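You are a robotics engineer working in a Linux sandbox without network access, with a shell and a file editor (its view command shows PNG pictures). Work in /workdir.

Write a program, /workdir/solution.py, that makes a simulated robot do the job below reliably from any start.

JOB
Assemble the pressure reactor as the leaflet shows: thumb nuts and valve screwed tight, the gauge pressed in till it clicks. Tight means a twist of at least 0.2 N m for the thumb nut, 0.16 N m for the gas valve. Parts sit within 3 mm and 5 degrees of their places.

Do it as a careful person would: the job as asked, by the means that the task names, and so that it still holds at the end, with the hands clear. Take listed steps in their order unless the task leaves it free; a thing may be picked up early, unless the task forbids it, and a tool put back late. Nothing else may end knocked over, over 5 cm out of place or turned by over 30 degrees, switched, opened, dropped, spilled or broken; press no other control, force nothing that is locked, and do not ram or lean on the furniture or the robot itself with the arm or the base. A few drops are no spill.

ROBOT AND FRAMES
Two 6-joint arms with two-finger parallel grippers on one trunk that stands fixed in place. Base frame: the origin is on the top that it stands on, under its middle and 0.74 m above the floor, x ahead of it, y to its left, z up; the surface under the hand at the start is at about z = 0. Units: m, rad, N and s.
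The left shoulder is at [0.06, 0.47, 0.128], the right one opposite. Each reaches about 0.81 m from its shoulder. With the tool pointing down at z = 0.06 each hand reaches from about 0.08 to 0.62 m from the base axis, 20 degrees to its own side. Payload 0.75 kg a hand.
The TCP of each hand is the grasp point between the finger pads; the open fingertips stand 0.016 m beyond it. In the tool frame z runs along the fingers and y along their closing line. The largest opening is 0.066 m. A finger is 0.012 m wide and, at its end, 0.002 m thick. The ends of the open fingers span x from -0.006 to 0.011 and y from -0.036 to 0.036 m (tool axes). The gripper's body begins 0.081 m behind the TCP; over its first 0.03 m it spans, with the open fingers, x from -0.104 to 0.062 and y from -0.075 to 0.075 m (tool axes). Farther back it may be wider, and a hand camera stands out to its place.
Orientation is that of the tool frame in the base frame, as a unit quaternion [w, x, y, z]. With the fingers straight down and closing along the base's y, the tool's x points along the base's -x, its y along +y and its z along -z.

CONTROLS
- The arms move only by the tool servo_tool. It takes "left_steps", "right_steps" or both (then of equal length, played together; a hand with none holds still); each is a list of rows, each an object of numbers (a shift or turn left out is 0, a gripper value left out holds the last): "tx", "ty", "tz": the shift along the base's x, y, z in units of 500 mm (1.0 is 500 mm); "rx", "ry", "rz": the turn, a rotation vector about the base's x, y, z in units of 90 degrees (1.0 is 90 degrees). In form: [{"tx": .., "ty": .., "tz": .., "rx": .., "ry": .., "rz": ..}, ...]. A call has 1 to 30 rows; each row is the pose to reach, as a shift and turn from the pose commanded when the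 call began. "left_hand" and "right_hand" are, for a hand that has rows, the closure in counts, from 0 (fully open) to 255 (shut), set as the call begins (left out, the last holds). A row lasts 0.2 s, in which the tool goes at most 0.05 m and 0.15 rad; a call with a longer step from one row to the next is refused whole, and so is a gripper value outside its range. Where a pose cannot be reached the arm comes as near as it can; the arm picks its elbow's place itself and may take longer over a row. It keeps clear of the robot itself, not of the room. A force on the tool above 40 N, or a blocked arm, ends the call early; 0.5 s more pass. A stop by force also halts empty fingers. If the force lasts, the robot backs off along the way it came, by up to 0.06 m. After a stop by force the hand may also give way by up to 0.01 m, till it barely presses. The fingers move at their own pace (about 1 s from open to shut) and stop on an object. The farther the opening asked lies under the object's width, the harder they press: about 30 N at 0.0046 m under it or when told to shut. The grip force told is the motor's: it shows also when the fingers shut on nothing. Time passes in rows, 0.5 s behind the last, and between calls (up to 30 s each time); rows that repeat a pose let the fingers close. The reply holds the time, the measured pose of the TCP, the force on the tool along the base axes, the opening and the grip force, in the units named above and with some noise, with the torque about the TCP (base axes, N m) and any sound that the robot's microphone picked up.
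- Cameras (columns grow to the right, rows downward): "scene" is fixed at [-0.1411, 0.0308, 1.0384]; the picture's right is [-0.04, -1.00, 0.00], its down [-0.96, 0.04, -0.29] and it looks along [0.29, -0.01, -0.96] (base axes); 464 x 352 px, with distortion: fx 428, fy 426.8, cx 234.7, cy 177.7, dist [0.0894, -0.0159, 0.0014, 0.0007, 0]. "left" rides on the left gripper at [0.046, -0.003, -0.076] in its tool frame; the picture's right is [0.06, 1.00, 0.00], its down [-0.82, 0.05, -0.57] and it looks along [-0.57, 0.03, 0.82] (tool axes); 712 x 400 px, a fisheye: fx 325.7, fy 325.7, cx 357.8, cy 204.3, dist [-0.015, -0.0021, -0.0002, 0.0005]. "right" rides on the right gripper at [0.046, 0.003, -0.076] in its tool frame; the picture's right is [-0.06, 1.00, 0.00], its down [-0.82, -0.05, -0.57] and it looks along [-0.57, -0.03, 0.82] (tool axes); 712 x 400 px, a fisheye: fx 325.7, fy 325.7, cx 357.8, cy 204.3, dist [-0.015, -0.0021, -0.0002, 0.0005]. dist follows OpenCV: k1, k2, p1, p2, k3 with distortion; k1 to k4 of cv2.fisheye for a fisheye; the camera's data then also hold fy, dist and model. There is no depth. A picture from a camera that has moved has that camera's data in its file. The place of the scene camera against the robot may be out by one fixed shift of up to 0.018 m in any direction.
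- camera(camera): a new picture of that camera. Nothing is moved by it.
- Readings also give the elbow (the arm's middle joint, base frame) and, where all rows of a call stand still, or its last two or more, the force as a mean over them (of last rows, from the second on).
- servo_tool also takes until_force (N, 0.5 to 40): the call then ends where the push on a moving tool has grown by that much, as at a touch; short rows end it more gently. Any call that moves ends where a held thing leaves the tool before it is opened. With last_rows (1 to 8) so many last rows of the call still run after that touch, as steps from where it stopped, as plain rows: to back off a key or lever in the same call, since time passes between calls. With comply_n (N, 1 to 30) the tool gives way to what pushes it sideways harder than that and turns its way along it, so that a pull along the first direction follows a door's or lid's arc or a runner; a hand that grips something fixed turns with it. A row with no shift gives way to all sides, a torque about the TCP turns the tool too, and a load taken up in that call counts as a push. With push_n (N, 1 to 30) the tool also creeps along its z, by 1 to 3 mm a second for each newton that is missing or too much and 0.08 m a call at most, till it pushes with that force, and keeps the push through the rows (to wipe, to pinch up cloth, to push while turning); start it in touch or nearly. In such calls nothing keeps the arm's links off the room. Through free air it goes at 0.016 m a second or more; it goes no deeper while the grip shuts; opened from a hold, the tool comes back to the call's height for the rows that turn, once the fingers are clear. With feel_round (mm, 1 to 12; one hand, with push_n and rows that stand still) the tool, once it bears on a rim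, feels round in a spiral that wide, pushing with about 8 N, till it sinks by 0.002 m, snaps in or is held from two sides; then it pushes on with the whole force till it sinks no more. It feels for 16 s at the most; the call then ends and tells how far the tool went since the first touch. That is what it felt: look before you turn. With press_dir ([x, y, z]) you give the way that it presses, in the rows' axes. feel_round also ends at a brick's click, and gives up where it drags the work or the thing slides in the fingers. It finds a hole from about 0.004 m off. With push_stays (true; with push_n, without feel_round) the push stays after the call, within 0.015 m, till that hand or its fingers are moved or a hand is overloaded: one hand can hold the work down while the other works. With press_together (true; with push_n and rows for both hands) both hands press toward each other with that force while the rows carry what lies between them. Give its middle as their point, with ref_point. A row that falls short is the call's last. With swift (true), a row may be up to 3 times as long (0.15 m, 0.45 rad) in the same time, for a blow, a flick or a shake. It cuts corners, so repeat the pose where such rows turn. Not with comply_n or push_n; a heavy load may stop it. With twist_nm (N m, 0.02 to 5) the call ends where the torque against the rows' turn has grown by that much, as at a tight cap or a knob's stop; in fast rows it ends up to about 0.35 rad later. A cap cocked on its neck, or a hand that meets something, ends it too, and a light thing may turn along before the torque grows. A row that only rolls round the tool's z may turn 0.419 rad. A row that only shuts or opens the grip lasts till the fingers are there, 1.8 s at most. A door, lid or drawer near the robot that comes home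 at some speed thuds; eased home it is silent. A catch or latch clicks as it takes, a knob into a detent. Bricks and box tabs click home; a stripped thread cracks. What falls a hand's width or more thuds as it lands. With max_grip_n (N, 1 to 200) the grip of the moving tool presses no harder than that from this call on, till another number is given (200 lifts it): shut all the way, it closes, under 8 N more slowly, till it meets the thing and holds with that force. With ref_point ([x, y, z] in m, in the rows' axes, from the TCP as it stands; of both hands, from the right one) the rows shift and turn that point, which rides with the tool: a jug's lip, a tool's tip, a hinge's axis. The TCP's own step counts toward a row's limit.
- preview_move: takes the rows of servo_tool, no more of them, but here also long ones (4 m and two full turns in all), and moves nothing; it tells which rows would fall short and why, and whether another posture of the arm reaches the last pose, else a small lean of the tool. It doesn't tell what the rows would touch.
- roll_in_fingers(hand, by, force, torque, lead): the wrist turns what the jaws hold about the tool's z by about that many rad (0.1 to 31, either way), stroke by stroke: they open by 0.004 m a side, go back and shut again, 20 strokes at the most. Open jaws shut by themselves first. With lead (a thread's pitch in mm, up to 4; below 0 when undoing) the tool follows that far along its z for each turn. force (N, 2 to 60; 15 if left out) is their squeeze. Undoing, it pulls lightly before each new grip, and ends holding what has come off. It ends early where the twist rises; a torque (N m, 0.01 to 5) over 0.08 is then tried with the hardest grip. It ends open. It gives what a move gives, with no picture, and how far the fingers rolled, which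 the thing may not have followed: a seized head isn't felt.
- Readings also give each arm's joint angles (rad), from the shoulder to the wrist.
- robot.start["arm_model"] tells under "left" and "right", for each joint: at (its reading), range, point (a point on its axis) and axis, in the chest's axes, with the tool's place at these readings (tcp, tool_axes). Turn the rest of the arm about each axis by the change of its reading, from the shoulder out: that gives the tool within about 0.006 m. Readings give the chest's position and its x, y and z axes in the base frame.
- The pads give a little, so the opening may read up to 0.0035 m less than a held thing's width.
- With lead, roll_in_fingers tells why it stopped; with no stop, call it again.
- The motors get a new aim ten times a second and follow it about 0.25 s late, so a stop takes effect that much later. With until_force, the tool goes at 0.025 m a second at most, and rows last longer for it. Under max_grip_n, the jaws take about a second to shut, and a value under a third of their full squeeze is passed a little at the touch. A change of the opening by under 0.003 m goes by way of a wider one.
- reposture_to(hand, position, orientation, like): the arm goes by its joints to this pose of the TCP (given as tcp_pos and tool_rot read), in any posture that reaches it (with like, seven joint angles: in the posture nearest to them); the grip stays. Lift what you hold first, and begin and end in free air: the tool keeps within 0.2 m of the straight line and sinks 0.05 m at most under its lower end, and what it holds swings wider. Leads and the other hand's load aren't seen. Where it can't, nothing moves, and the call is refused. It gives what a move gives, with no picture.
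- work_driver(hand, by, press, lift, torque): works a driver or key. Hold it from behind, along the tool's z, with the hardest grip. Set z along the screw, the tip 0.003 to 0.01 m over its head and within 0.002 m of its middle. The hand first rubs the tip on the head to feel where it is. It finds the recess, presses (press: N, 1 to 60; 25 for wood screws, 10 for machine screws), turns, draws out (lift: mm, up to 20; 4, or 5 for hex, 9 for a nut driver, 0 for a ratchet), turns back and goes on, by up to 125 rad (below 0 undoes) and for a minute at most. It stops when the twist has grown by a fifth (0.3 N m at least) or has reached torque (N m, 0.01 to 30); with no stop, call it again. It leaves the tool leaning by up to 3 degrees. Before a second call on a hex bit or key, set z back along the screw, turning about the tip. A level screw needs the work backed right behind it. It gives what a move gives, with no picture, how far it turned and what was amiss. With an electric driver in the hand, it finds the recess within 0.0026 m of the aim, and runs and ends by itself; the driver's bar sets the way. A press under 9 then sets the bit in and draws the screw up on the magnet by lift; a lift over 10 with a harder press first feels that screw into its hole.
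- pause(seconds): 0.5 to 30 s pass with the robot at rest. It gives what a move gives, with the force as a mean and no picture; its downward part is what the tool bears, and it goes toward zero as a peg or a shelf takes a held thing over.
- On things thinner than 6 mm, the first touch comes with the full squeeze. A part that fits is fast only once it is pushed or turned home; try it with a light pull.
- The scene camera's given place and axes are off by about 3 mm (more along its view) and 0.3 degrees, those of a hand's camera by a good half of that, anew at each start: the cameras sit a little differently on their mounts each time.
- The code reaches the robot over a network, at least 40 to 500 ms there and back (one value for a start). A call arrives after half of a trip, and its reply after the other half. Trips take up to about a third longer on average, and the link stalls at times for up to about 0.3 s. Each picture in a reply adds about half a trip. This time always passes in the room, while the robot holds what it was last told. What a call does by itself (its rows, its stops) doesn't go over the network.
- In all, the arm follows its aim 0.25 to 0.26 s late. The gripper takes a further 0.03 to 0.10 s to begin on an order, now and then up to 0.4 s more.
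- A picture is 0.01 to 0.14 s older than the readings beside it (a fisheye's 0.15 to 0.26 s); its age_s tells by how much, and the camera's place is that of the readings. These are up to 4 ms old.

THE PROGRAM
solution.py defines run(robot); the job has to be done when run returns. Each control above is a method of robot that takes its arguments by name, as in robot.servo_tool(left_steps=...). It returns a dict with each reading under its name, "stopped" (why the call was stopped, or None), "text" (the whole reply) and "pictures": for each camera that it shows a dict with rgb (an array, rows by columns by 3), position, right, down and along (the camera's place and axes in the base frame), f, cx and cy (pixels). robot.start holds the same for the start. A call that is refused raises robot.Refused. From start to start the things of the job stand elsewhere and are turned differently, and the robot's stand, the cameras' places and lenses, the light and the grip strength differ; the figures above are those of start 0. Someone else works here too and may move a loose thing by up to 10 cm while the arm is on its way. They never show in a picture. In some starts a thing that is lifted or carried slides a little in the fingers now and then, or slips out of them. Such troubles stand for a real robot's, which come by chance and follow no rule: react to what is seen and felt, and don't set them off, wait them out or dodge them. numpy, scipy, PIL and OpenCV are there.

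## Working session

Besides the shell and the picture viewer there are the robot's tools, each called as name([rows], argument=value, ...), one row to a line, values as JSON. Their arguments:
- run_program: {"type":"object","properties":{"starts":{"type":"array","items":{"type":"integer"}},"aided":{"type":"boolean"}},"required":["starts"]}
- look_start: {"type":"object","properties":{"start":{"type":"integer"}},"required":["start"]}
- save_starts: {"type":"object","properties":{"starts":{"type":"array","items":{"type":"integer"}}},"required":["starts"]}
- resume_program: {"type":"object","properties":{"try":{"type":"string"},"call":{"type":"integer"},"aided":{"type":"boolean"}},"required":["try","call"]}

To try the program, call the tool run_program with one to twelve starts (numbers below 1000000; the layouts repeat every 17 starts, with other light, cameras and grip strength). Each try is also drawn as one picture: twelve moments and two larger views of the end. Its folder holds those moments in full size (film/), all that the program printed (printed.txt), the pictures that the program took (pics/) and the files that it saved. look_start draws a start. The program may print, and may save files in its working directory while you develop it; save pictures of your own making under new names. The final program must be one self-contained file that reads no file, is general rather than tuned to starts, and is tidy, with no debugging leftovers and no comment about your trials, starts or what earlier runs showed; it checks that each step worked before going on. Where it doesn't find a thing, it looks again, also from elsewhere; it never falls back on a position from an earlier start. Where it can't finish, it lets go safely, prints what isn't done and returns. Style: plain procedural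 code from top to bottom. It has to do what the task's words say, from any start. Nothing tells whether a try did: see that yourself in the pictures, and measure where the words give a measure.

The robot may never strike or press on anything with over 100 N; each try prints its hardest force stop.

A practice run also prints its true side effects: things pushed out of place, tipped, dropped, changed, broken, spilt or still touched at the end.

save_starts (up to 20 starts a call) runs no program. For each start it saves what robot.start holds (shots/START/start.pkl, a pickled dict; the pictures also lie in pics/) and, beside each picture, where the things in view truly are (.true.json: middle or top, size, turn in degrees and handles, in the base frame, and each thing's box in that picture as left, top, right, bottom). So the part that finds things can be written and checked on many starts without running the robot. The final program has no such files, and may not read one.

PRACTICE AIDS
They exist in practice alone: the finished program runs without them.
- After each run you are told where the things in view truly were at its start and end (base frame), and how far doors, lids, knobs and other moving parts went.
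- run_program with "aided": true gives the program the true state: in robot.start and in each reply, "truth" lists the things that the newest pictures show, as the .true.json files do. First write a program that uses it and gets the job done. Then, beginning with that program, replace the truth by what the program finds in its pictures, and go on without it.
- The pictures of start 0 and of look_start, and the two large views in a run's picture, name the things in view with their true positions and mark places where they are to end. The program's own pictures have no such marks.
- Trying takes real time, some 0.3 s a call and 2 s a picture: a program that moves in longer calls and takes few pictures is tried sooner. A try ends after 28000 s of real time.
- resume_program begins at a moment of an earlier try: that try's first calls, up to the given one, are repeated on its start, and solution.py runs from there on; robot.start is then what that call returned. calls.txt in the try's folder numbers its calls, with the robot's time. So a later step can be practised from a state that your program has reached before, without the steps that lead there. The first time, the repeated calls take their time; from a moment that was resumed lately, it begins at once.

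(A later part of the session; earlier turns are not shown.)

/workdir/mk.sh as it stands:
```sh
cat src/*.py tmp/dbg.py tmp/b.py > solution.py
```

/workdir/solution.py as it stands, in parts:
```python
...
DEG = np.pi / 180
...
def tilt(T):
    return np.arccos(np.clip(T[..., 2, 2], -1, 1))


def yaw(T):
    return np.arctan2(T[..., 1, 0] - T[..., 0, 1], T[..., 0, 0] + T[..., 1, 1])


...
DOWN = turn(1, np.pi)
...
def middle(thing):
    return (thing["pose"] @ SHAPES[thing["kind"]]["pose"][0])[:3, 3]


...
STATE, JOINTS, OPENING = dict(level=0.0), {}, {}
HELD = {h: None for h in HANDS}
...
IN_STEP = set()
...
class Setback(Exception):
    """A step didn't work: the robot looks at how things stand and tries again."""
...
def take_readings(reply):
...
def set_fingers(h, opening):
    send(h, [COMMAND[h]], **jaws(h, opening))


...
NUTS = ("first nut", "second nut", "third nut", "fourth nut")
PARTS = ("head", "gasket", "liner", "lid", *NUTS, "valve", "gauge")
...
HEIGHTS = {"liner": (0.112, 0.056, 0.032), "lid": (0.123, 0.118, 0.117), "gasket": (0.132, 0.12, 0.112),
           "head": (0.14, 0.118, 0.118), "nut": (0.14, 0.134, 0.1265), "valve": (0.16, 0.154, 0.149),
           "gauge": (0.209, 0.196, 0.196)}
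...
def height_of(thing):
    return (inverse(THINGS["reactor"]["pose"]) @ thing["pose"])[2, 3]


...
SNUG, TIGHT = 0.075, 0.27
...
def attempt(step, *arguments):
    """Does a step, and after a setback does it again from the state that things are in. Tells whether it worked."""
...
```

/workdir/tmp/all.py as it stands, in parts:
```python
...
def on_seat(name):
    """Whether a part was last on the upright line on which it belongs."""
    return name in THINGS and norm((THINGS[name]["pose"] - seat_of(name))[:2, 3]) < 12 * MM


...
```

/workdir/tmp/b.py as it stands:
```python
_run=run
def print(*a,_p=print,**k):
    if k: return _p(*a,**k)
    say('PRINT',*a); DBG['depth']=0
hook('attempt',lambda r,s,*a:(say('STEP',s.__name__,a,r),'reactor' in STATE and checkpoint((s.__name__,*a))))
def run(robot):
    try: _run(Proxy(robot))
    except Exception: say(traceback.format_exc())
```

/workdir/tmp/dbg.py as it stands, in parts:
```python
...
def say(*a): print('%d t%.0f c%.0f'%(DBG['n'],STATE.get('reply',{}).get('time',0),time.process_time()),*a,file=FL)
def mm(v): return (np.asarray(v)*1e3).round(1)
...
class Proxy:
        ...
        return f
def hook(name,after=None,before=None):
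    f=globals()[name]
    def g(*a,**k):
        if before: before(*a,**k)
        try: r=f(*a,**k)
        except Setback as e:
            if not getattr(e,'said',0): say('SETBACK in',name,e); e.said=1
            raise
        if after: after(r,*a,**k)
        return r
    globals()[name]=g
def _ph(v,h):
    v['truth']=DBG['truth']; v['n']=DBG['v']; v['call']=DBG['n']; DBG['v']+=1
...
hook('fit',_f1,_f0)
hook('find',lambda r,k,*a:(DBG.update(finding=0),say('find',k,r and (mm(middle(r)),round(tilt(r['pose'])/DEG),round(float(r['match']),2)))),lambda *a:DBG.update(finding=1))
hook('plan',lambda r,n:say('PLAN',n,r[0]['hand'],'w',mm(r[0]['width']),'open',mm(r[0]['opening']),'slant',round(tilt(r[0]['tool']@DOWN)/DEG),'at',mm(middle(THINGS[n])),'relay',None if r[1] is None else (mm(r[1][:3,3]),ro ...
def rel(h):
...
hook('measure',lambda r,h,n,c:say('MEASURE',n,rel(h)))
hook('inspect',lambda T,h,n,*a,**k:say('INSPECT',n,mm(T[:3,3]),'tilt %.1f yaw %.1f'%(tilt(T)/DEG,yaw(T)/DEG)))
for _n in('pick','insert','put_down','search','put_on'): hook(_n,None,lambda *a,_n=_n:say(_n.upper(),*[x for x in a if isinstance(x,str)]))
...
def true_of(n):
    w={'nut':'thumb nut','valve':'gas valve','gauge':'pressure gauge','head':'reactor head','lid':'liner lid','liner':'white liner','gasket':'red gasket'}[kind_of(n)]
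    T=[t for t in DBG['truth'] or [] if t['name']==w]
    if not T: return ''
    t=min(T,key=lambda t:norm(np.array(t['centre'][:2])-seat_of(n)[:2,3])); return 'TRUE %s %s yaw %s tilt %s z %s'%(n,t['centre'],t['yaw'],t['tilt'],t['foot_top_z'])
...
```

```bash
cd /workdir && cat > tmp/s.py <<'EOF'
START=int(os.getcwd().split('start')[-1]); RND=np.random.default_rng(START); SAB={}
STRESS=START%100>=38 and START%100<44 or START>=900
def _drop(h):
    say('SABOTAGE',HELD[h]['name'],mm(HELD[h]['pose'][:3,3])); SAB[HELD[h]['name']]=None
    set_fingers(h,OPENING[h]+.01); set_fingers(h,0); IN_STEP.clear(); raise Setback('dropped on purpose')
if STRESS:
    for _n in PARTS: SAB[_n]=RND.choice(['carry','carry','carry','carry','hover','lower',None,None]) if _n!='head' else RND.choice(['carry','lower',None,None])
    _drive,_bring,_nudge=drive,bring,nudge
    def bring(h,name):
        DBG['bring']=name
        try: return _bring(h,name)
        finally: DBG['bring']=None
    def drive(h,path,*a,**k):
        if HELD[h] and SAB.get(DBG.get('bring'))=='carry':
            _drive(h,path[:max(1,int(len(path)*RND.random()**1.3))],*a,**k); _drop(h)
        return _drive(h,path,*a,**k)
    def nudge(h,*a,**k):
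        t=HELD[h]
        if t and on_seat(t['name']) and SAB.get(t['name']) in('hover','lower') and height_of(t)<HEIGHTS[t['kind']][0]+dict(hover=.012,lower=0)[SAB[t['name']]]: _drop(h)
        return _nudge(h,*a,**k)
    def run(robot):
        STATE["robot"] = robot
        take_readings(robot.start)
        for st in [(get_ready,)]+[(put_on,n) for n in ('liner','lid','gasket','head',*NUTS,'valve')]+[(screw_down,'valve',TIGHT),(put_on,'gauge')]:
            if STATE['reply']['time']>1700: break
            if not attempt(*st):
                attempt(recover,True)
                if st[-1] not in('liner','lid',*NUTS): break
        attempt(clear_hands)
EOF
python - <<'EOF'
s=open('/workdir/tmp/dbg.py').read()
s=s.replace("hook('plan',lambda r,n:say('PLAN',n,r[0]['hand']","hook('plan_drag',lambda r,n:say('DRAG',n,r[0],mm(r[1][:3,3]),round(tilt(r[1]@DOWN)/DEG),mm(r[2])))\nhook('plan',lambda r,n:say('PLAN',n,None) if r[0] is None else say('PLAN',n,r[0]['hand']")
s=s.replace("hook('inspect',lambda T,h,n,*a,**k:say(","hook('inspect',lambda T,h,n,*a,**k:say('INSPECT',n,None,true_of(n)) if T is None else say(").replace("yaw(T)/DEG)))","yaw(T)/DEG),true_of(n)))")
s=s.replace("def hook(name,after=None,before=None):","def hook(name,after=None,before=None):").replace("    globals()[name]=g\n","    g.__name__=name; globals()[name]=g\n")
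s=s.replace("hook('find',lambda r,k,*a:(DBG.update(finding=0),say('find',k,r and (mm(middle(r)),round(tilt(r['pose'])/DEG),round(float(r['match']),2))))","hook('find',lambda r,k,*a:(DBG.update(finding=0),say('find',k,r and (mm(middle(r)),round(tilt(r['pose'])/DEG),round(float(r['match']),2)),all_true(k) if 'reactor' in STATE and DBG['n']>50 else ''))")
s+='''WORD={'nut':'thumb nut','valve':'gas valve','gauge':'pressure gauge','head':'reactor head','lid':'liner lid','liner':'white liner','gasket':'red gasket'}
def all_true(k): return 'TRUE %s'%[(t['centre'],t['tilt']) for t in DBG['truth'] or [] if t['name']==WORD.get(k)]
'''
open('/workdir/tmp/dbg.py','w').write(s)
EOF
echo 'cat src/*.py tmp/dbg.py tmp/s.py tmp/b.py > solution.py' > mk.sh; sh mk.sh; python -m pyflakes solution.py 2>/dev/null | head; python -c "import ast;ast.parse(open('solution.py').read())"; rm -rf runs/0[012]*/pics runs/0[012]*/film; sed -n '/^def put_on/,/^def upright/p' solution.py | head -30
```

```text
def put_on(name):
    """Puts a part on the reactor, lets go and checks that it sits there."""
    _, release, end = HEIGHTS[kind_of(name)]
    top = release if kind_of(name) in THREADS else end
    h = next((h for h in HANDS if HELD[h]), None)
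    if not h and on_seat(name) and (name != "gauge" or STATE["clicked"]) and sits_right(STATE["hand"], name, top):
        return
    h = STATE["hand"] = h or fetch(name)
    insert(h, name)
    let_go(h)
    if not sits_right(h, name, top):
        raise Setback(f"the {name} doesn't sit right")


# ---------------------------------------------------------------- screwing

# For turning a part: the fingertips' height, how far it surely runs free, and the step from there on (rad).
THREADS = dict(nut=(0.148, 36.6, 0.3), valve=(0.181, 18.0, 0.1))
TURNED = {name: 0.0 for name in PARTS}
FULL_ROLL, FINE_ROLL, PITCH, KNOB = 2.7, 0.1, 1.25 * MM, 25.2 * MM
SNUG, TIGHT = 0.075, 0.27


def upright(h, tips):
```

```bash
cd /workdir && cat mk.sh && sh mk.sh && python3 -c "import ast;ast.parse(open('solution.py').read());print('ok')" && wc -l src/*.py tmp/dbg.py tmp/s.py tmp/b.py && cat tmp/s.py tmp/b.py tmp/dbg.py
```

```text
cat src/*.py tmp/dbg.py tmp/s.py tmp/b.py > solution.py
ok
  148 src/a_geom.py
  144 src/b_shapes.py
  122 src/c_camera.py
  146 src/d_fit.py
  163 src/e_find.py
  125 src/f_clear.py
  196 src/g_motion.py
   92 src/h_look.py
   71 src/i_stock.py
  190 src/j_plan.py
  299 src/k_handle.py
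  120 src/l_screw.py
   62 src/m_main.py
   91 tmp/dbg.py
   29 tmp/s.py
    8 tmp/b.py
 2006 total
START=int(os.getcwd().split('start')[-1]); RND=np.random.default_rng(START); SAB={}
STRESS=START%100>=38 and START%100<44 or START>=900
def _drop(h):
    say('SABOTAGE',HELD[h]['name'],mm(HELD[h]['pose'][:3,3])); SAB[HELD[h]['name']]=None
    set_fingers(h,OPENING[h]+.01); set_fingers(h,0); IN_STEP.clear(); raise Setback('dropped on purpose')
if STRESS:
    for _n in PARTS: SAB[_n]=RND.choice(['carry','carry','carry','carry','hover','lower',None,None]) if _n!='head' else RND.choice(['carry','lower',None,None])
    _drive,_bring,_nudge=drive,bring,nudge
    def bring(h,name):
        DBG['bring']=name
        try: return _bring(h,name)
        finally: DBG['bring']=None
    def drive(h,path,*a,**k):
        if HELD[h] and SAB.get(DBG.get('bring'))=='carry':
            _drive(h,path[:max(1,int(len(path)*RND.random()**1.3))],*a,**k); _drop(h)
        return _drive(h,path,*a,**k)
    def nudge(h,*a,**k):
        t=HELD[h]
        if t and on_seat(t['name']) and SAB.get(t['name']) in('hover','lower') and height_of(t)<HEIGHTS[t['kind']][0]+dict(hover=.012,lower=0)[SAB[t['name']]]: _drop(h)
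        return _nudge(h,*a,**k)
    def run(robot):
        STATE["robot"] = robot
        take_readings(robot.start)
        for st in [(get_ready,)]+[(put_on,n) for n in ('liner','lid','gasket','head',*NUTS,'valve')]+[(screw_down,'valve',TIGHT),(put_on,'gauge')]:
            if STATE['reply']['time']>1700: break
            if not attempt(*st):
                attempt(recover,True)
                if st[-1] not in('liner','lid',*NUTS): break
        attempt(clear_hands)
_run=run
def print(*a,_p=print,**k):
    if k: return _p(*a,**k)
    say('PRINT',*a); DBG['depth']=0
hook('attempt',lambda r,s,*a:(say('STEP',s.__name__,a,r),'reactor' in STATE and checkpoint((s.__name__,*a))))
def run(robot):
    try: _run(Proxy(robot))
    except Exception: say(traceback.format_exc())
# ---- development hooks (not part of the final program)
import pickle,time,traceback,copy,os
np.set_printoptions(linewidth=220,suppress=True,precision=2)
FL=open('log.txt','w',buffering=1); PK=open('views.pkl','wb'); DBG=dict(n=0,v=0,truth=None,depth=0); FT=open('fits.pkl','wb'); CK=open('ck.pkl','wb')
def say(*a): print('%d t%.0f c%.0f'%(DBG['n'],STATE.get('reply',{}).get('time',0),time.process_time()),*a,file=FL)
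def mm(v): return (np.asarray(v)*1e3).round(1)
def sound(r): return [l[:200] for l in r['text'].split('\n') if not l.startswith(('left_','right_','chest','time','left joints','right joints','stops so far'))]
class Proxy:
    def __init__(s,r): s.r=r; s.Refused=r.Refused; s.start=r.start
    def __getattr__(s,k):
        def f(**kw):
            r=getattr(s.r,k)(**kw); DBG['n']+=1; DBG['truth']=r.get('truth')
            if k not in('camera',) and sound(r): say('TEXT',k,sound(r))
            return r
        return f
def hook(name,after=None,before=None):
    f=globals()[name]
    def g(*a,**k):
        if before: before(*a,**k)
        try: r=f(*a,**k)
        except Setback as e:
            if not getattr(e,'said',0): say('SETBACK in',name,e); e.said=1
            raise
        if after: after(r,*a,**k)
        return r
    g.__name__=name; globals()[name]=g
def _ph(v,h):
    v['truth']=DBG['truth']; v['n']=DBG['v']; v['call']=DBG['n']; DBG['v']+=1
    pickle.dump(dict(v,rgb=cv2.imencode('.png',v['rgb'])[1]),PK); PK.flush()
hook('photograph',_ph)
def strip(t): return {k:v for k,v in t.items() if k in('kind','pose','doubt','match','shown','error','tally')}
def _f0(things,views,blurs,others=()):
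    DBG['f0']=[strip(t) for t in things],[(v['n'],v['pose'],v.get('doubt')) for v in views]
def _f1(r,things,views,blurs,others=()):
    if DBG.get('finding'): return
    pickle.dump(dict(call=DBG['n'],t0=DBG['f0'][0],v0=DBG['f0'][1],t1=[strip(t) for t in things],v1=[v['pose'] for v in views],blurs=blurs,others=[strip(t) for t in others],seated=dict(SEATED),cal=(LENS,MOUNT,ERRORS,GAIN,LOAD)),FT); FT.flush(); DBG['k']=DBG.get('k',-1)+1
    say('  fit#%d'%DBG['k'],[v['n'] for v in views],*['%s m%.2f n%d d%s r%s e%s'%(t['kind'],t['match'],t['shown'],mm(middle(t)-middle(u)),(rotvec(t['pose']@inverse(u['pose']))/DEG).round(1),mm(t['error'][3:])) for t,u in zip(things,DBG['f0'][0])])
hook('fit',_f1,_f0)
hook('find',lambda r,k,*a:(DBG.update(finding=0),say('find',k,r and (mm(middle(r)),round(tilt(r['pose'])/DEG),round(float(r['match']),2)),all_true(k) if 'reactor' in STATE and DBG['n']>50 else '')),lambda *a:DBG.update(finding=1))
hook('plan_drag',lambda r,n:say('DRAG',n,r[0],mm(r[1][:3,3]),round(tilt(r[1]@DOWN)/DEG),mm(r[2])))
hook('plan',lambda r,n:say('PLAN',n,None) if r[0] is None else say('PLAN',n,r[0]['hand'],'w',mm(r[0]['width']),'open',mm(r[0]['opening']),'slant',round(tilt(r[0]['tool']@DOWN)/DEG),'at',mm(middle(THINGS[n])),'relay',None if r[1] is None else (mm(r[1][:3,3]),round(tilt(r[1])/DEG))))
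def rel(h):
    t=HELD[h]
    if not t: return ''
    n=[k for k,v in THINGS.items() if v is t][0]; T=inverse(seat_of(n))@t['pose']
    return 'seat %s tilt %.1f'%(mm(T[:3,3]),tilt(T)/DEG) if norm(T[:2,3])<.03 else ''
def _gl(r,h,T,*a,**k):
    if not DBG['depth']: say('  glide',h,mm(difference(tool(h),T)[3:]),rel(h),STATE['reply'][h+'_contact_force'],mm(OPENING[h]),'' if r else 'CUT')
hook('glide',_gl)
def _se(r,h,T,across=0,height=0,point=(0,0,0)):
    n=DBG['n']-DBG['depth']; DBG['depth']=0; e=-miss_at(h,T,point); say('  settle',h,n,mm(e[3:]),(e[:3]/DEG).round(1),rel(h),STATE['reply'][h+'_contact_force'])
hook('settle',_se,lambda *a,**k:DBG.update(depth=DBG['n']))
hook('grip',lambda r,h,w:say('  grip',h,mm(OPENING[h]),mm(w),STATE['reply'][h+'_grip_force'],r))
hook('travel',lambda r,h,g,**k:say('  travel',h,mm(tool(h)[:3,3]),mm(difference(forward(h,JOINTS[h]),forward(h,g))[3:])) if THINGS else 0)
hook('measure',lambda r,h,n,c:say('MEASURE',n,rel(h)))
hook('inspect',lambda T,h,n,*a,**k:say('INSPECT',n,None,true_of(n)) if T is None else say('INSPECT',n,mm(T[:3,3]),'tilt %.1f yaw %.1f'%(tilt(T)/DEG,yaw(T)/DEG),true_of(n)))
for _n in('pick','insert','put_down','search','put_on'): hook(_n,None,lambda *a,_n=_n:say(_n.upper(),*[x for x in a if isinstance(x,str)]))
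KEEP='THINGS FURNITURE SEATED LENS MOUNT ERRORS GAIN LOAD HELD COMMAND REACHED BIAS WAY IN_STEP TURNED'.split()
def checkpoint(tag):
    pickle.dump(dict(tag=tag,n=DBG['n'],level=STATE['level'],anchor=STATE['reactor'],shape=SHAPES['reactor'],**{k:globals()[k] for k in KEEP+[k for k in('PROGRESS',) if k in globals()]}),CK); CK.flush(); say('CHECKPOINT',tag)
def loadall(f):
    o=[]; f=open(f,'rb')
    while True:
        try: o.append(pickle.load(f))
        except EOFError: return o
def restore(run,n):
    c=[c for c in loadall('/workdir/runs/%s/ck.pkl'%run) if c['n']==n][-1]
    for k in [k for k in KEEP if k in c]: globals()[k].clear(); globals()[k].update(c[k])
    STATE['reactor']=c.get('anchor',THINGS['reactor']['pose'])
    STATE['level']=c['level']; SHAPES['reactor']=c['shape']; DBG['n']=n
MV=open('mov.pkl','wb')
def _s0(h,aims,**k): DBG['s0']=(JOINTS[h],COMMAND[h],BIAS[h],h in IN_STEP)
def _s1(r,h,aims,**k):
    R=STATE['reply']; pickle.dump(dict(n=DBG['n'],h=h,q0=DBG['s0'][0],c0=DBG['s0'][1],bias=DBG['s0'][2],instep=DBG['s0'][3],aims=np.array(aims),q=JOINTS[h],ok=r,load=LOAD[h],opt=k,force=R[h+'_contact_force'],torque=R[h+'_wrist_torque'],t=R['time'],touching=DBG.get('touching')),MV); MV.flush()
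hook('send',_s1,_s0)
hook('drive',None,lambda h,p,touching=False,**k:DBG.update(touching=touching))

def true_of(n):
    w={'nut':'thumb nut','valve':'gas valve','gauge':'pressure gauge','head':'reactor head','lid':'liner lid','liner':'white liner','gasket':'red gasket'}[kind_of(n)]
    T=[t for t in DBG['truth'] or [] if t['name']==w]
    if not T: return ''
    t=min(T,key=lambda t:norm(np.array(t['centre'][:2])-seat_of(n)[:2,3])); return 'TRUE %s %s yaw %s tilt %s z %s'%(n,t['centre'],t['yaw'],t['tilt'],t['foot_top_z'])
def _sp(r,h,a,drop=0,**k):
    n=DBG.get('name'); say('  spin %.2f felt %.3f lag %.2f turned %.1f'%(a,twist_felt(h),SIGN[h]*(COMMAND[h]-JOINTS[h])[5]/DEG,TURNED[n]),mm((inverse(seat_of(n))@tool(h)@shift(0,0,.016))[:3,3]),STATE['reply'][h+'_contact_force'],mm(OPENING[h]),true_of(n),true_of('head')[-28:])
hook('spin',_sp)
hook('screw',None,lambda n,t:(DBG.update(name=n),say('SCREW',n,t)))
def _nu(r,h,T,*a,**k):
    if not DBG['depth']: say('    nudge',rel(h),STATE['reply'][h+'_contact_force'],HELD[h] and true_of([k for k,v in THINGS.items() if v is HELD[h]][0]))
hook('nudge',_nu)
WORD={'nut':'thumb nut','valve':'gas valve','gauge':'pressure gauge','head':'reactor head','lid':'liner lid','liner':'white liner','gasket':'red gasket'}
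def all_true(k): return 'TRUE %s'%[(t['centre'],t['tilt']) for t in DBG['truth'] or [] if t['name']==WORD.get(k)]
```

```bash
cd /workdir && cat src/k_handle.py src/l_screw.py src/m_main.py
```

```text
# ---------------------------------------------------------------- picking and placing

SEATED, BARE_REACTOR = {}, SHAPES["reactor"]
PLAY = 9 * MM


def all_but(*things):
    return [other for other in THINGS.values() if not any(other is thing for thing in things)]


def on_seat(name):
    """Whether a part was last on the upright line on which it belongs."""
    return name in THINGS and norm((THINGS[name]["pose"] - seat_of(name))[:2, 3]) < 12 * MM


def confirm(thing, views):
    """Corrects a resting thing's pose by new pictures; a setback if they don't show it there."""
    trial = body(thing["kind"], thing["pose"], resting_doubt(thing["pose"], 4 * MM))
    fit([trial], views, [4, 3, 2.5, 2, 1.5, 1.2, 1.2, 1.2], all_but(thing))
    if trial["match"] < 0.42:
        thing["lost"] = True
        raise Setback(f"the {thing['kind']} isn't where it was")
    thing["pose"] = trial["pose"]


def grip(h, width):
    """Shuts the fingers; tells whether they hold something that wide."""
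    set_fingers(h, 0)
    return -5 * MM < OPENING[h] - width < 4 * MM


def back_off(h, far=0.045):
    """Draws the hand back along its fingers, or as much of that as the arm can."""
    for share in (1, 0.6, 0.3):
        T = tool(h) @ shift(0, 0, -share * far)
        if not np.isnan(reading(h, T)).any():
            return glide(h, T, touching=True)
    return False


def let_go(h):
    if HELD[h]:
        HELD[h].pop("grasp")
    HELD[h], LOAD[h] = None, 0.0
    set_fingers(h, OPENING[h] + PLAY + 2 * MM)
    back_off(h)


def pick(name, grasp):
    """Looks at a part, takes it with a grasp and lifts it."""
    thing, h = THINGS[name], str(grasp["hand"])
    make_way(h)
    before = grasp["tool"] @ shift(0, 0, -0.045)
    coming = dict(pose=thing["pose"] @ before @ MOUNT[h])
    views = look_at(h, points_of(thing), solids_of(all_but(thing)), (0.16, 0.2, 0.25), (35, 50, 65), [coming])
    if views:
        confirm(thing, views)
    travel(h, reading(h, thing["pose"] @ before), **jaws(h, grasp["opening"]))
    confirm(thing, views + [photograph(h)])
    settle(h, thing["pose"] @ before, 2 * MM, 4 * MM)
    T = thing["pose"] @ grasp["tool"]
    settle(h, T, 1 * MM, 1 * MM)
    miss = (inverse(tool(h)) @ T)[:3, 3]
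    if norm(miss[:2]) > 3 * MM or abs(miss[2]) > 4 * MM or not grip(h, grasp["width"]):
        set_fingers(h, grasp["opening"])
        back_off(h)
        thing.update(lost=True, failures=thing.get("failures", 0) + 1)
        raise Setback(f"the fingers missed the {name}")
    offset = (inverse(tool(h)) @ T)[:3, 3] * [1, 0, 1]
    thing.update(grasp=shift(offset) @ inverse(grasp["tool"]), width=OPENING[h], name=name)
    if not on_seat(name):
        thing["origin"] = thing["pose"]
    HELD[h], LOAD[h] = thing, grasp["load"]
    glide(h, shift(0.05 * Z) @ tool(h), touching=True)
    check_hold(h)


def check_hold(h):
    if OPENING[h] < HELD[h]["width"] - 6 * MM:
        raise Setback(f"the {HELD[h]['kind']} slipped out")


def holding(h, T):
    """The tool's pose at which the thing in the hand has a pose."""
    return T @ inverse(HELD[h]["grasp"])


def put_down(h, goal):
    """Sets the thing in the hand on the bench."""
    thing = HELD[h]
    travel(h, reading(h, holding(h, shift(0.04 * Z) @ goal)))
    check_hold(h)
    thing["doubt"] = [0.02] * 3 + [2 * MM] * 3
    fit([thing], [photograph(h)], [3, 2, 1.5, 1.2], all_but(thing))
    thing["grasp"] = inverse(tool(h)) @ thing["pose"]
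    settle(h, holding(h, shift(6 * MM * Z) @ goal), 2 * MM, 3 * MM)
    glide(h, holding(h, shift(-2.5 * MM * Z) @ goal), 3 * MM, touching=True)
    thing["lost"] = True
    let_go(h)


def dislodge(name):
    """Draws a part that can't be grasped where it lies out into the open."""
    h, T, way = plan_drag(name)
    make_way(h)
    travel(h, reading(h, T @ shift(0, 0, -0.045)), **jaws(h, 2 * MM))
    THINGS[name]["lost"] = True
    settle(h, shift(5 * MM * Z) @ T)
    if glide(h, shift(-4 * MM * Z) @ T, 3 * MM, touching=True):
        glide(h, shift(way - 4 * MM * Z) @ T, 5 * MM, touching=True)
    back_off(h)


def set_seated(name, T):
    """Makes a part, at a pose relative to its seat, one with the reactor's shape; None takes it off again."""
    THINGS.pop(name, None)
    if T is None:
        THINGS[name] = body(kind_of(name), seat_of(name) @ SEATED.pop(name))
    else:
        SEATED[name] = T
    SHAPES["reactor"] = joined(BARE_REACTOR, *[placed(SHAPES[kind_of(part)], SEATS[part] @ place) for part, place in SEATED.items()])


def side_views(h, name, count):
    """Pictures that the other hand takes of a part's seat, from the side; with a count of 0, one from where it is."""
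    helper, views = OTHER[h], []
    line = apply(seat_of(name), np.outer(HEIGHTS[kind_of(name)][0] + np.arange(-8, 26, 4) * MM, Z))
    for shunned in (tool(h)[:3, 1], unit(np.cross(tool(h)[:3, 1], Z)))[:count]:
        taken = [*views, dict(pose=shift(line[0] + shunned))]
        views += look_at(helper, line, surroundings(helper, [THINGS.get(name)]), (0.17, 0.21, 0.26), (6, 16, 28), taken)
    return [dict(view, doubt=[0.007] * 3 + [3 * MM] * 3, drift=forward(h, bent(h, view["q"][h])) @ inverse(tool(h)))
            for view in views or [photograph(helper)]]


def fit_reactor(views):
    """Finds the reactor's pose as the arm that took the last picture has it, and the other camera's places."""
    reactor = THINGS["reactor"]
    reactor.update(pose=STATE["reactor"], doubt=[0.006, 0.006, 0.012] + [3 * MM] * 3)
    fit([reactor], views, [5, 4, 3, 2.5, 2, 1.5], all_but(reactor))
    if reactor["match"] < 0.35 or norm(difference(reactor["pose"], STATE["reactor"])[3:]) > 10 * MM:
        reactor["pose"] = STATE["reactor"]
        raise Setback("the reactor doesn't show well enough")


def measure(h, name, count):
    """Finds how the part in the hand and the reactor lie to each other."""
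    reactor, part = THINGS["reactor"], HELD[h]
    views = side_views(h, name, count) + [photograph(h)]
    check_hold(h)
    fit_reactor(views)
    part["doubt"] = [0.07 if count else 0.012] * 3 + [3 * MM] * 3
    fit([part], [dict(view, doubt=None) for view in views], [5, 4, 3, 2.5, 2, 2], all_but(part))
    fit([reactor, part], views, [2, 1.5, 1.2, 1.2], all_but(reactor, part))
    if part["match"] < 0.35:
        raise Setback(f"the {name} doesn't sit well in the fingers")
    part["grasp"] = inverse(tool(h)) @ part["pose"]


def height_of(thing):
    return (inverse(THINGS["reactor"]["pose"]) @ thing["pose"])[2, 3]


def bring(h, name):
    """Carries the part in the hand over its seat. Gives the heading that it is to have there."""
    part, (goals, rise) = HELD[h], goals_of(name)
    option = np.array([(h, inverse(part["grasp"]), part["width"], 0, 0, LOAD[h])], GRASP)
    over = reading(h, holding(h, shift(rise * Z) @ goals))
    scores = ease(goals, option, surroundings(without=[part]), rise, PLAY)[:, 0] - 0.03 * norm(np.nan_to_num(over) - JOINTS[h])
    if name == "valve":
        scores -= 0.4 * np.abs(wrap(yaw(ANY_HEADING) + 82 * DEG))
    best = np.argmax(scores)
    if not np.isfinite(scores[best]):
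        raise Setback(f"the {name} can't be put in as it is held")
    travel(h, over[best])
    check_hold(h)
    return HEADINGS.get(name, ANY_HEADING)[best]


def lower(h, line, height, patience=7 * MM):
    """Lowers the part in the hand along a line in short steps, to a height or till it has stood fast for a while."""
    part, stalled = HELD[h], 0
    for _ in range(30):
        before = height_of(part)
        if before < height + 0.7 * MM or stalled > patience or STATE["clicked"]:
            return
        nudge(h, holding(h, line @ shift((before - 5 * MM) * Z)), part["grasp"][:3, 3], 2 * MM)
        check_hold(h)
        if before < HEIGHTS[part["kind"]][0] + 4 * MM:
            stalled = max(0, stalled + 2 * MM - 1.2 * (before - height_of(part)))


def lead_in(h, line):
    """Lowers the part in the hand onto its seat, and presses the gauge till it clicks. Tells whether it got there."""
    part = HELD[h]
    touch, release, _ = HEIGHTS[part["kind"]]
    STATE["clicked"] = False
    lower(h, line, touch - 5 * MM)
    if height_of(part) > touch - 3.5 * MM:
        return False
    if part["kind"] == "gauge":
        lower(h, line, release - 8 * MM, 22 * MM)
        if STATE["clicked"]:
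            return True
        glide(h, shift(8 * MM * Z) @ tool(h), 4 * MM, touching=True)
        STATE["clicked"] = height_of(part) < release + 3 * MM
        return STATE["clicked"]
    if height_of(part) > release + 10 * MM:
        glide(h, shift((release + 4 * MM - height_of(part)) * Z) @ tool(h), 4 * MM, touching=True)
    lower(h, line, release, 5 * MM)
    return height_of(part) < release + 3 * MM


def lift_off(h):
    """Lifts the part in the hand straight up, clear of its seat."""
    rise = HEIGHTS[HELD[h]["kind"]][0] + 10 * MM - height_of(HELD[h])
    glide(h, shift(max(rise, 0) * Z) @ tool(h), 4 * MM, touching=True)


def insert(h, name):
    """Leads the part in the hand onto its seat with light touches, looking between them."""
    part, touch = HELD[h], HEIGHTS[kind_of(name)][0]
    heading = bring(h, name)

    def hover(height):
        settle(h, holding(h, seat_of(name) @ heading @ shift(height * Z)), 1.5 * MM, 2.5 * MM, part["grasp"][:3, 3])

    hover(touch + 16 * MM)
    measure(h, name, 2)
    for tries in range(10):
        hover(touch + 7 * MM)
        measure(h, name, 2 * (tries % 4 == 3))
        if lead_in(h, seat_of(name) @ shift(turn(2, 2.4 * tries)[:3, 0] * 0.6 * MM * np.sqrt(max(tries - 1, 0))) @ heading):
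            return ease_off(h)
        lift_off(h)
    raise Setback(f"the {name} didn't go in")


def inspect(h, name, height, count):
    """Looks at a part that should be on its seat at a height. Gives its pose relative to the seat, or None."""
    heading = turn(2, yaw(inverse(seat_of(name)) @ THINGS[name]["pose"]))
    views = side_views(h, name, count) + [photograph(h)]
    set_seated(name, shift(height * Z) @ heading)
    try:
        fit_reactor(views)
    finally:
        set_seated(name, None)
    part, heights = THINGS[name], [height, *set(HEIGHTS[kind_of(name)]) - {height}]
    trials = [body(part["kind"], seat_of(name) @ shift(z * Z) @ heading, [0.04, 0.04, 0.1] + [2 * MM] * 3) for z in heights]
    for trial in trials:
        fit([trial], [dict(view, doubt=None) for view in views], [3, 2.5, 2, 1.5, 1.2, 1.2], all_but(part))
    best = max(trials, key=lambda trial: trial["match"] + 0.05 * (trial is trials[0]))
    part.update(lost=best["match"] < 0.35, pose=best["pose"])
    return None if part["lost"] else inverse(seat_of(name)) @ best["pose"]


def sits_right(h, name, top):
    """Looks, if need be from more sides, whether a part sits on its seat and no higher than top. If so, notes it."""
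    end, crown = HEIGHTS[kind_of(name)][2], -lowest(placed(SHAPES[kind_of(name)], DOWN)) * Z
    aside, lean = (np.inf, 15) if top > end else (3 * MM, 15 if name == "liner" else 5)
    for count in (0, 2):
        T = inspect(h, name, top, count)
        if T is not None:
            foot = apply(T, crown[None])[0] - crown
            if end - 2.5 * MM < foot[2] < top + 2.5 * MM and norm(foot[:2]) < aside and tilt(T) < lean * DEG:
                set_seated(name, shift(np.clip(foot[2], end, top) * Z) @ turn(2, yaw(T)))
                return True
    return False


def fetch(name):
    """Gets a part into a hand that can put it on the reactor, by way of the bench if need be. Gives that hand."""
    for _ in range(5):
        if THINGS.get(name, dict(lost=True)).get("lost"):
            search(name)
        grasp, stopover = plan(name)
        if grasp is None:
            dislodge(name)
            continue
        pick(name, grasp)
        if stopover is None:
            return str(grasp["hand"])
        put_down(str(grasp["hand"]), stopover)
    raise Setback(f"the {name} couldn't be turned the right way")


def put_on(name):
    """Puts a part on the reactor, lets go and checks that it sits there."""
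    _, release, end = HEIGHTS[kind_of(name)]
    top = release if kind_of(name) in THREADS else end
    h = next((h for h in HANDS if HELD[h]), None)
    if not h and on_seat(name) and (name != "gauge" or STATE["clicked"]) and sits_right(STATE["hand"], name, top):
        return
    h = STATE["hand"] = h or fetch(name)
    insert(h, name)
    let_go(h)
    if not sits_right(h, name, top):
        raise Setback(f"the {name} doesn't sit right")


# ---------------------------------------------------------------- screwing

# For turning a part: the fingertips' height, how far it surely runs free, and the step from there on (rad).
THREADS = dict(nut=(0.148, 36.6, 0.3), valve=(0.181, 18.0, 0.1))
TURNED = {name: 0.0 for name in PARTS}
FULL_ROLL, FINE_ROLL, PITCH, KNOB = 2.7, 0.1, 1.25 * MM, 25.2 * MM
SNUG, TIGHT = 0.075, 0.27


def upright(h, tips):
    """The posture with the fingertips at a place, and the tool as near to upright as the arm's reach allows."""
    outward = tips - SHOULDER[h]
    leans = turn(2, np.arctan2(outward[1], outward[0])) @ turn(1, -np.arange(0, 14, 0.5) * DEG)
    q = reading(h, shift(tips) @ leans @ DOWN @ shift(0, 0, -0.016))
    return q[np.argmax(q[:, 2] > UPPER_BEND + 19 * DEG)]


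def rolled(h, q, roll):
    """The tool's pose in a posture, with the wrist at a roll, counted clockwise."""
    return forward(h, bent(h, np.r_[q[:5], SIGN[h] * roll]))


def roll_of(h):
    return SIGN[h] * JOINTS[h][5]


def spin(h, angle, drop=0.0, **options):
    """Rolls the wrist, with the other joints eased but for a light push down."""
    start = eased(h)
    start[:5] += np.linalg.lstsq(jacobian(h, start, tool(h)[:3, 3])[:, :5], np.r_[np.zeros(5), -drop], rcond=None)[0]
    start[5] = COMMAND[h][5]
    rolls = np.linspace(0, SIGN[h] * angle, int(abs(angle) / 0.38) + 2)[1:]
    if not send(h, [*between(h, [COMMAND[h], start], 0.047)[1:], *start + np.outer(rolls, np.eye(6)[5])], **options):
        raise Setback(f"the {h} wrist was held up")


def twist_felt(h):
    """The torque with which the work resists a clockwise turn."""
    return -np.dot(STATE["reply"][h + "_wrist_torque"], forward(h, JOINTS[h])[:3, 2])


def first_roll(h, name, q):
    """The roll at which a stroke begins: far back, and for the valve square to its flats."""
    if name != "valve":
        return -FULL_ROLL
    ahead = yaw(rolled(h, q, -FULL_ROLL) @ DOWN) - yaw(seat_of(name) @ SEATED[name])
    return -FULL_ROLL + ahead % np.pi


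def stroke(h, name, torque):
    """Turns the part between the fingers as far as the wrist goes, or till it resists with the torque. Tells if it did."""
    (_, free, near), step, centre = THREADS[kind_of(name)], FINE_ROLL, tool(h)[:2, 3]
    while roll_of(h) < FULL_ROLL - 0.05 and norm(tool(h)[:2, 3] - centre) < 4 * MM:
        before = roll_of(h)
        spin(h, min(step, FULL_ROLL - before), 3 * MM, twist_nm=0.6)
        felt, gone = twist_felt(h), roll_of(h) - before
        TURNED[name] += gone
        height = max(SEATED[name][2, 3] - PITCH * gone / (2 * np.pi), HEIGHTS[kind_of(name)][2])
        set_seated(name, shift(height * Z) @ turn(2, yaw(SEATED[name]) - gone))
        if felt > (torque if TURNED[name] > free else TIGHT):
            return True
        step = FINE_ROLL if felt > 0.15 else max(free - TURNED[name], near if felt < SNUG else FINE_ROLL)
    return False


def screw(name, torque):
    """Turns a nut or the valve down, stroke by stroke, till it resists with the torque. Gives the hand that did it."""
    if name not in SEATED:
        put_on(name)
    height, clear = shift(THREADS[kind_of(name)][0] * Z), 0.036 * Z
    tips = (seat_of(name) @ height)[:3, 3]
    h = STATE["hand"] = min(HANDS, key=lambda h: norm(SHOULDER[h] - tips))
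    make_way(h)
    q = upright(h, tips + clear)
    travel(h, np.r_[q[:5], SIGN[h] * first_roll(h, name, q)], **jaws(h, KNOB + 16 * MM))
    fit_reactor([photograph(h)])
    tips = (seat_of(name) @ height)[:3, 3]
    try:
        for _ in range(16):
            q = upright(h, tips)
            settle(h, rolled(h, q, roll_of(h)), 1.2 * MM, 1.5 * MM, 0.016 * Z)
            if not grip(h, KNOB):
                set_seated(name, None)
                raise Setback(f"the fingers missed the {name}")
            tight = stroke(h, name, torque)
            tips[:2] += np.clip(0.5 * ((tool(h) @ shift(0.016 * Z))[:2, 3] - tips[:2]), -0.5 * MM, 0.5 * MM)
            ease_off(h)
            set_fingers(h, KNOB + 16 * MM)
            if tight:
                return h
            if name == "valve":
                glide(h, rolled(h, upright(h, tips + 0.02 * Z), roll_of(h)))
            spin(h, first_roll(h, name, q) - roll_of(h))
        raise Setback(f"the {name} doesn't get tight")
    finally:
        if OPENING[h] < KNOB + 10 * MM:
            ease_off(h)
            set_fingers(h, KNOB + 16 * MM)
        glide(h, rolled(h, upright(h, tips + clear), roll_of(h)), touching=True)


def screw_down(name, torque):
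    """Screws a part to its seat, and looks whether it has gone all the way."""
    h = screw(name, torque)
    set_seated(name, None)
    if not sits_right(h, name, HEIGHTS[kind_of(name)][2]):
        raise Setback(f"the {name} isn't down on its seat")


def tighten_nuts():
    """Goes round the nuts crosswise till none gives way any more, for each one that is drawn up slackens the others."""
    for rounds in range(6):
        before = dict(TURNED)
        for name in NUTS:
            screw(name, TIGHT)
        if rounds and max(TURNED[name] - before[name] for name in NUTS) < 0.35 + 0.1 * rounds:
            return
    raise Setback("the nuts keep giving way")


# ---------------------------------------------------------------- the job

def get_ready():
    take_stock(survey())


def clear_hands():
    for h in HANDS:
        make_way(h)


def recover(start_anew):
    """Opens a hand that has lost its part, and lays down a part that has slid far in the fingers, or to start anew."""
    FURNITURE.pop("unseen", None)
    call("pause", seconds=1)
    for h, thing in HELD.items():
        if thing is None:
            continue
        if h not in IN_STEP:
            get_in_step(h)
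        slid = abs(OPENING[h] - thing["width"]) > 3 * MM
        engaged = on_seat(thing["name"]) and height_of(thing) < HEIGHTS[thing["kind"]][0] + 10 * MM
        if OPENING[h] < 3 * MM or (engaged and (slid or STATE["clicked"])):
            thing["lost"] = True
            let_go(h)
            continue
        if engaged:
            lift_off(h)
        if slid or start_anew:
            thing["width"] = OPENING[h]
            put_down(h, thing["origin"])


def attempt(step, *arguments):
    """Does a step, and after a setback does it again from the state that things are in. Tells whether it worked."""
    for tries in range(10):
        try:
            if tries:
                recover(tries % 2 == 0)
            step(*arguments)
            return True
        except Setback as setback:
            print(f"Setback: {setback}.")
    return False


def run(robot):
    STATE["robot"] = robot
    take_readings(robot.start)
    steps = [("finding the parts", get_ready)]
    steps += [(f"putting on the {name}", put_on, name) for name in ("liner", "lid", "gasket", "head", *NUTS)]
    steps += [(f"screwing down the {name}", screw_down, name, SNUG) for name in NUTS]
    steps += [("tightening the nuts", tighten_nuts), ("putting on the valve", put_on, "valve"),
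              ("tightening the valve", screw_down, "valve", TIGHT), ("pressing in the gauge", put_on, "gauge")]
    while steps and attempt(*steps[0][1:]):
        steps.pop(0)
    if steps:
        attempt(recover, True)
    attempt(clear_hands)
    print("Not done: " + "; ".join(step[0] for step in steps) + "." if steps else "The reactor is assembled.")
```

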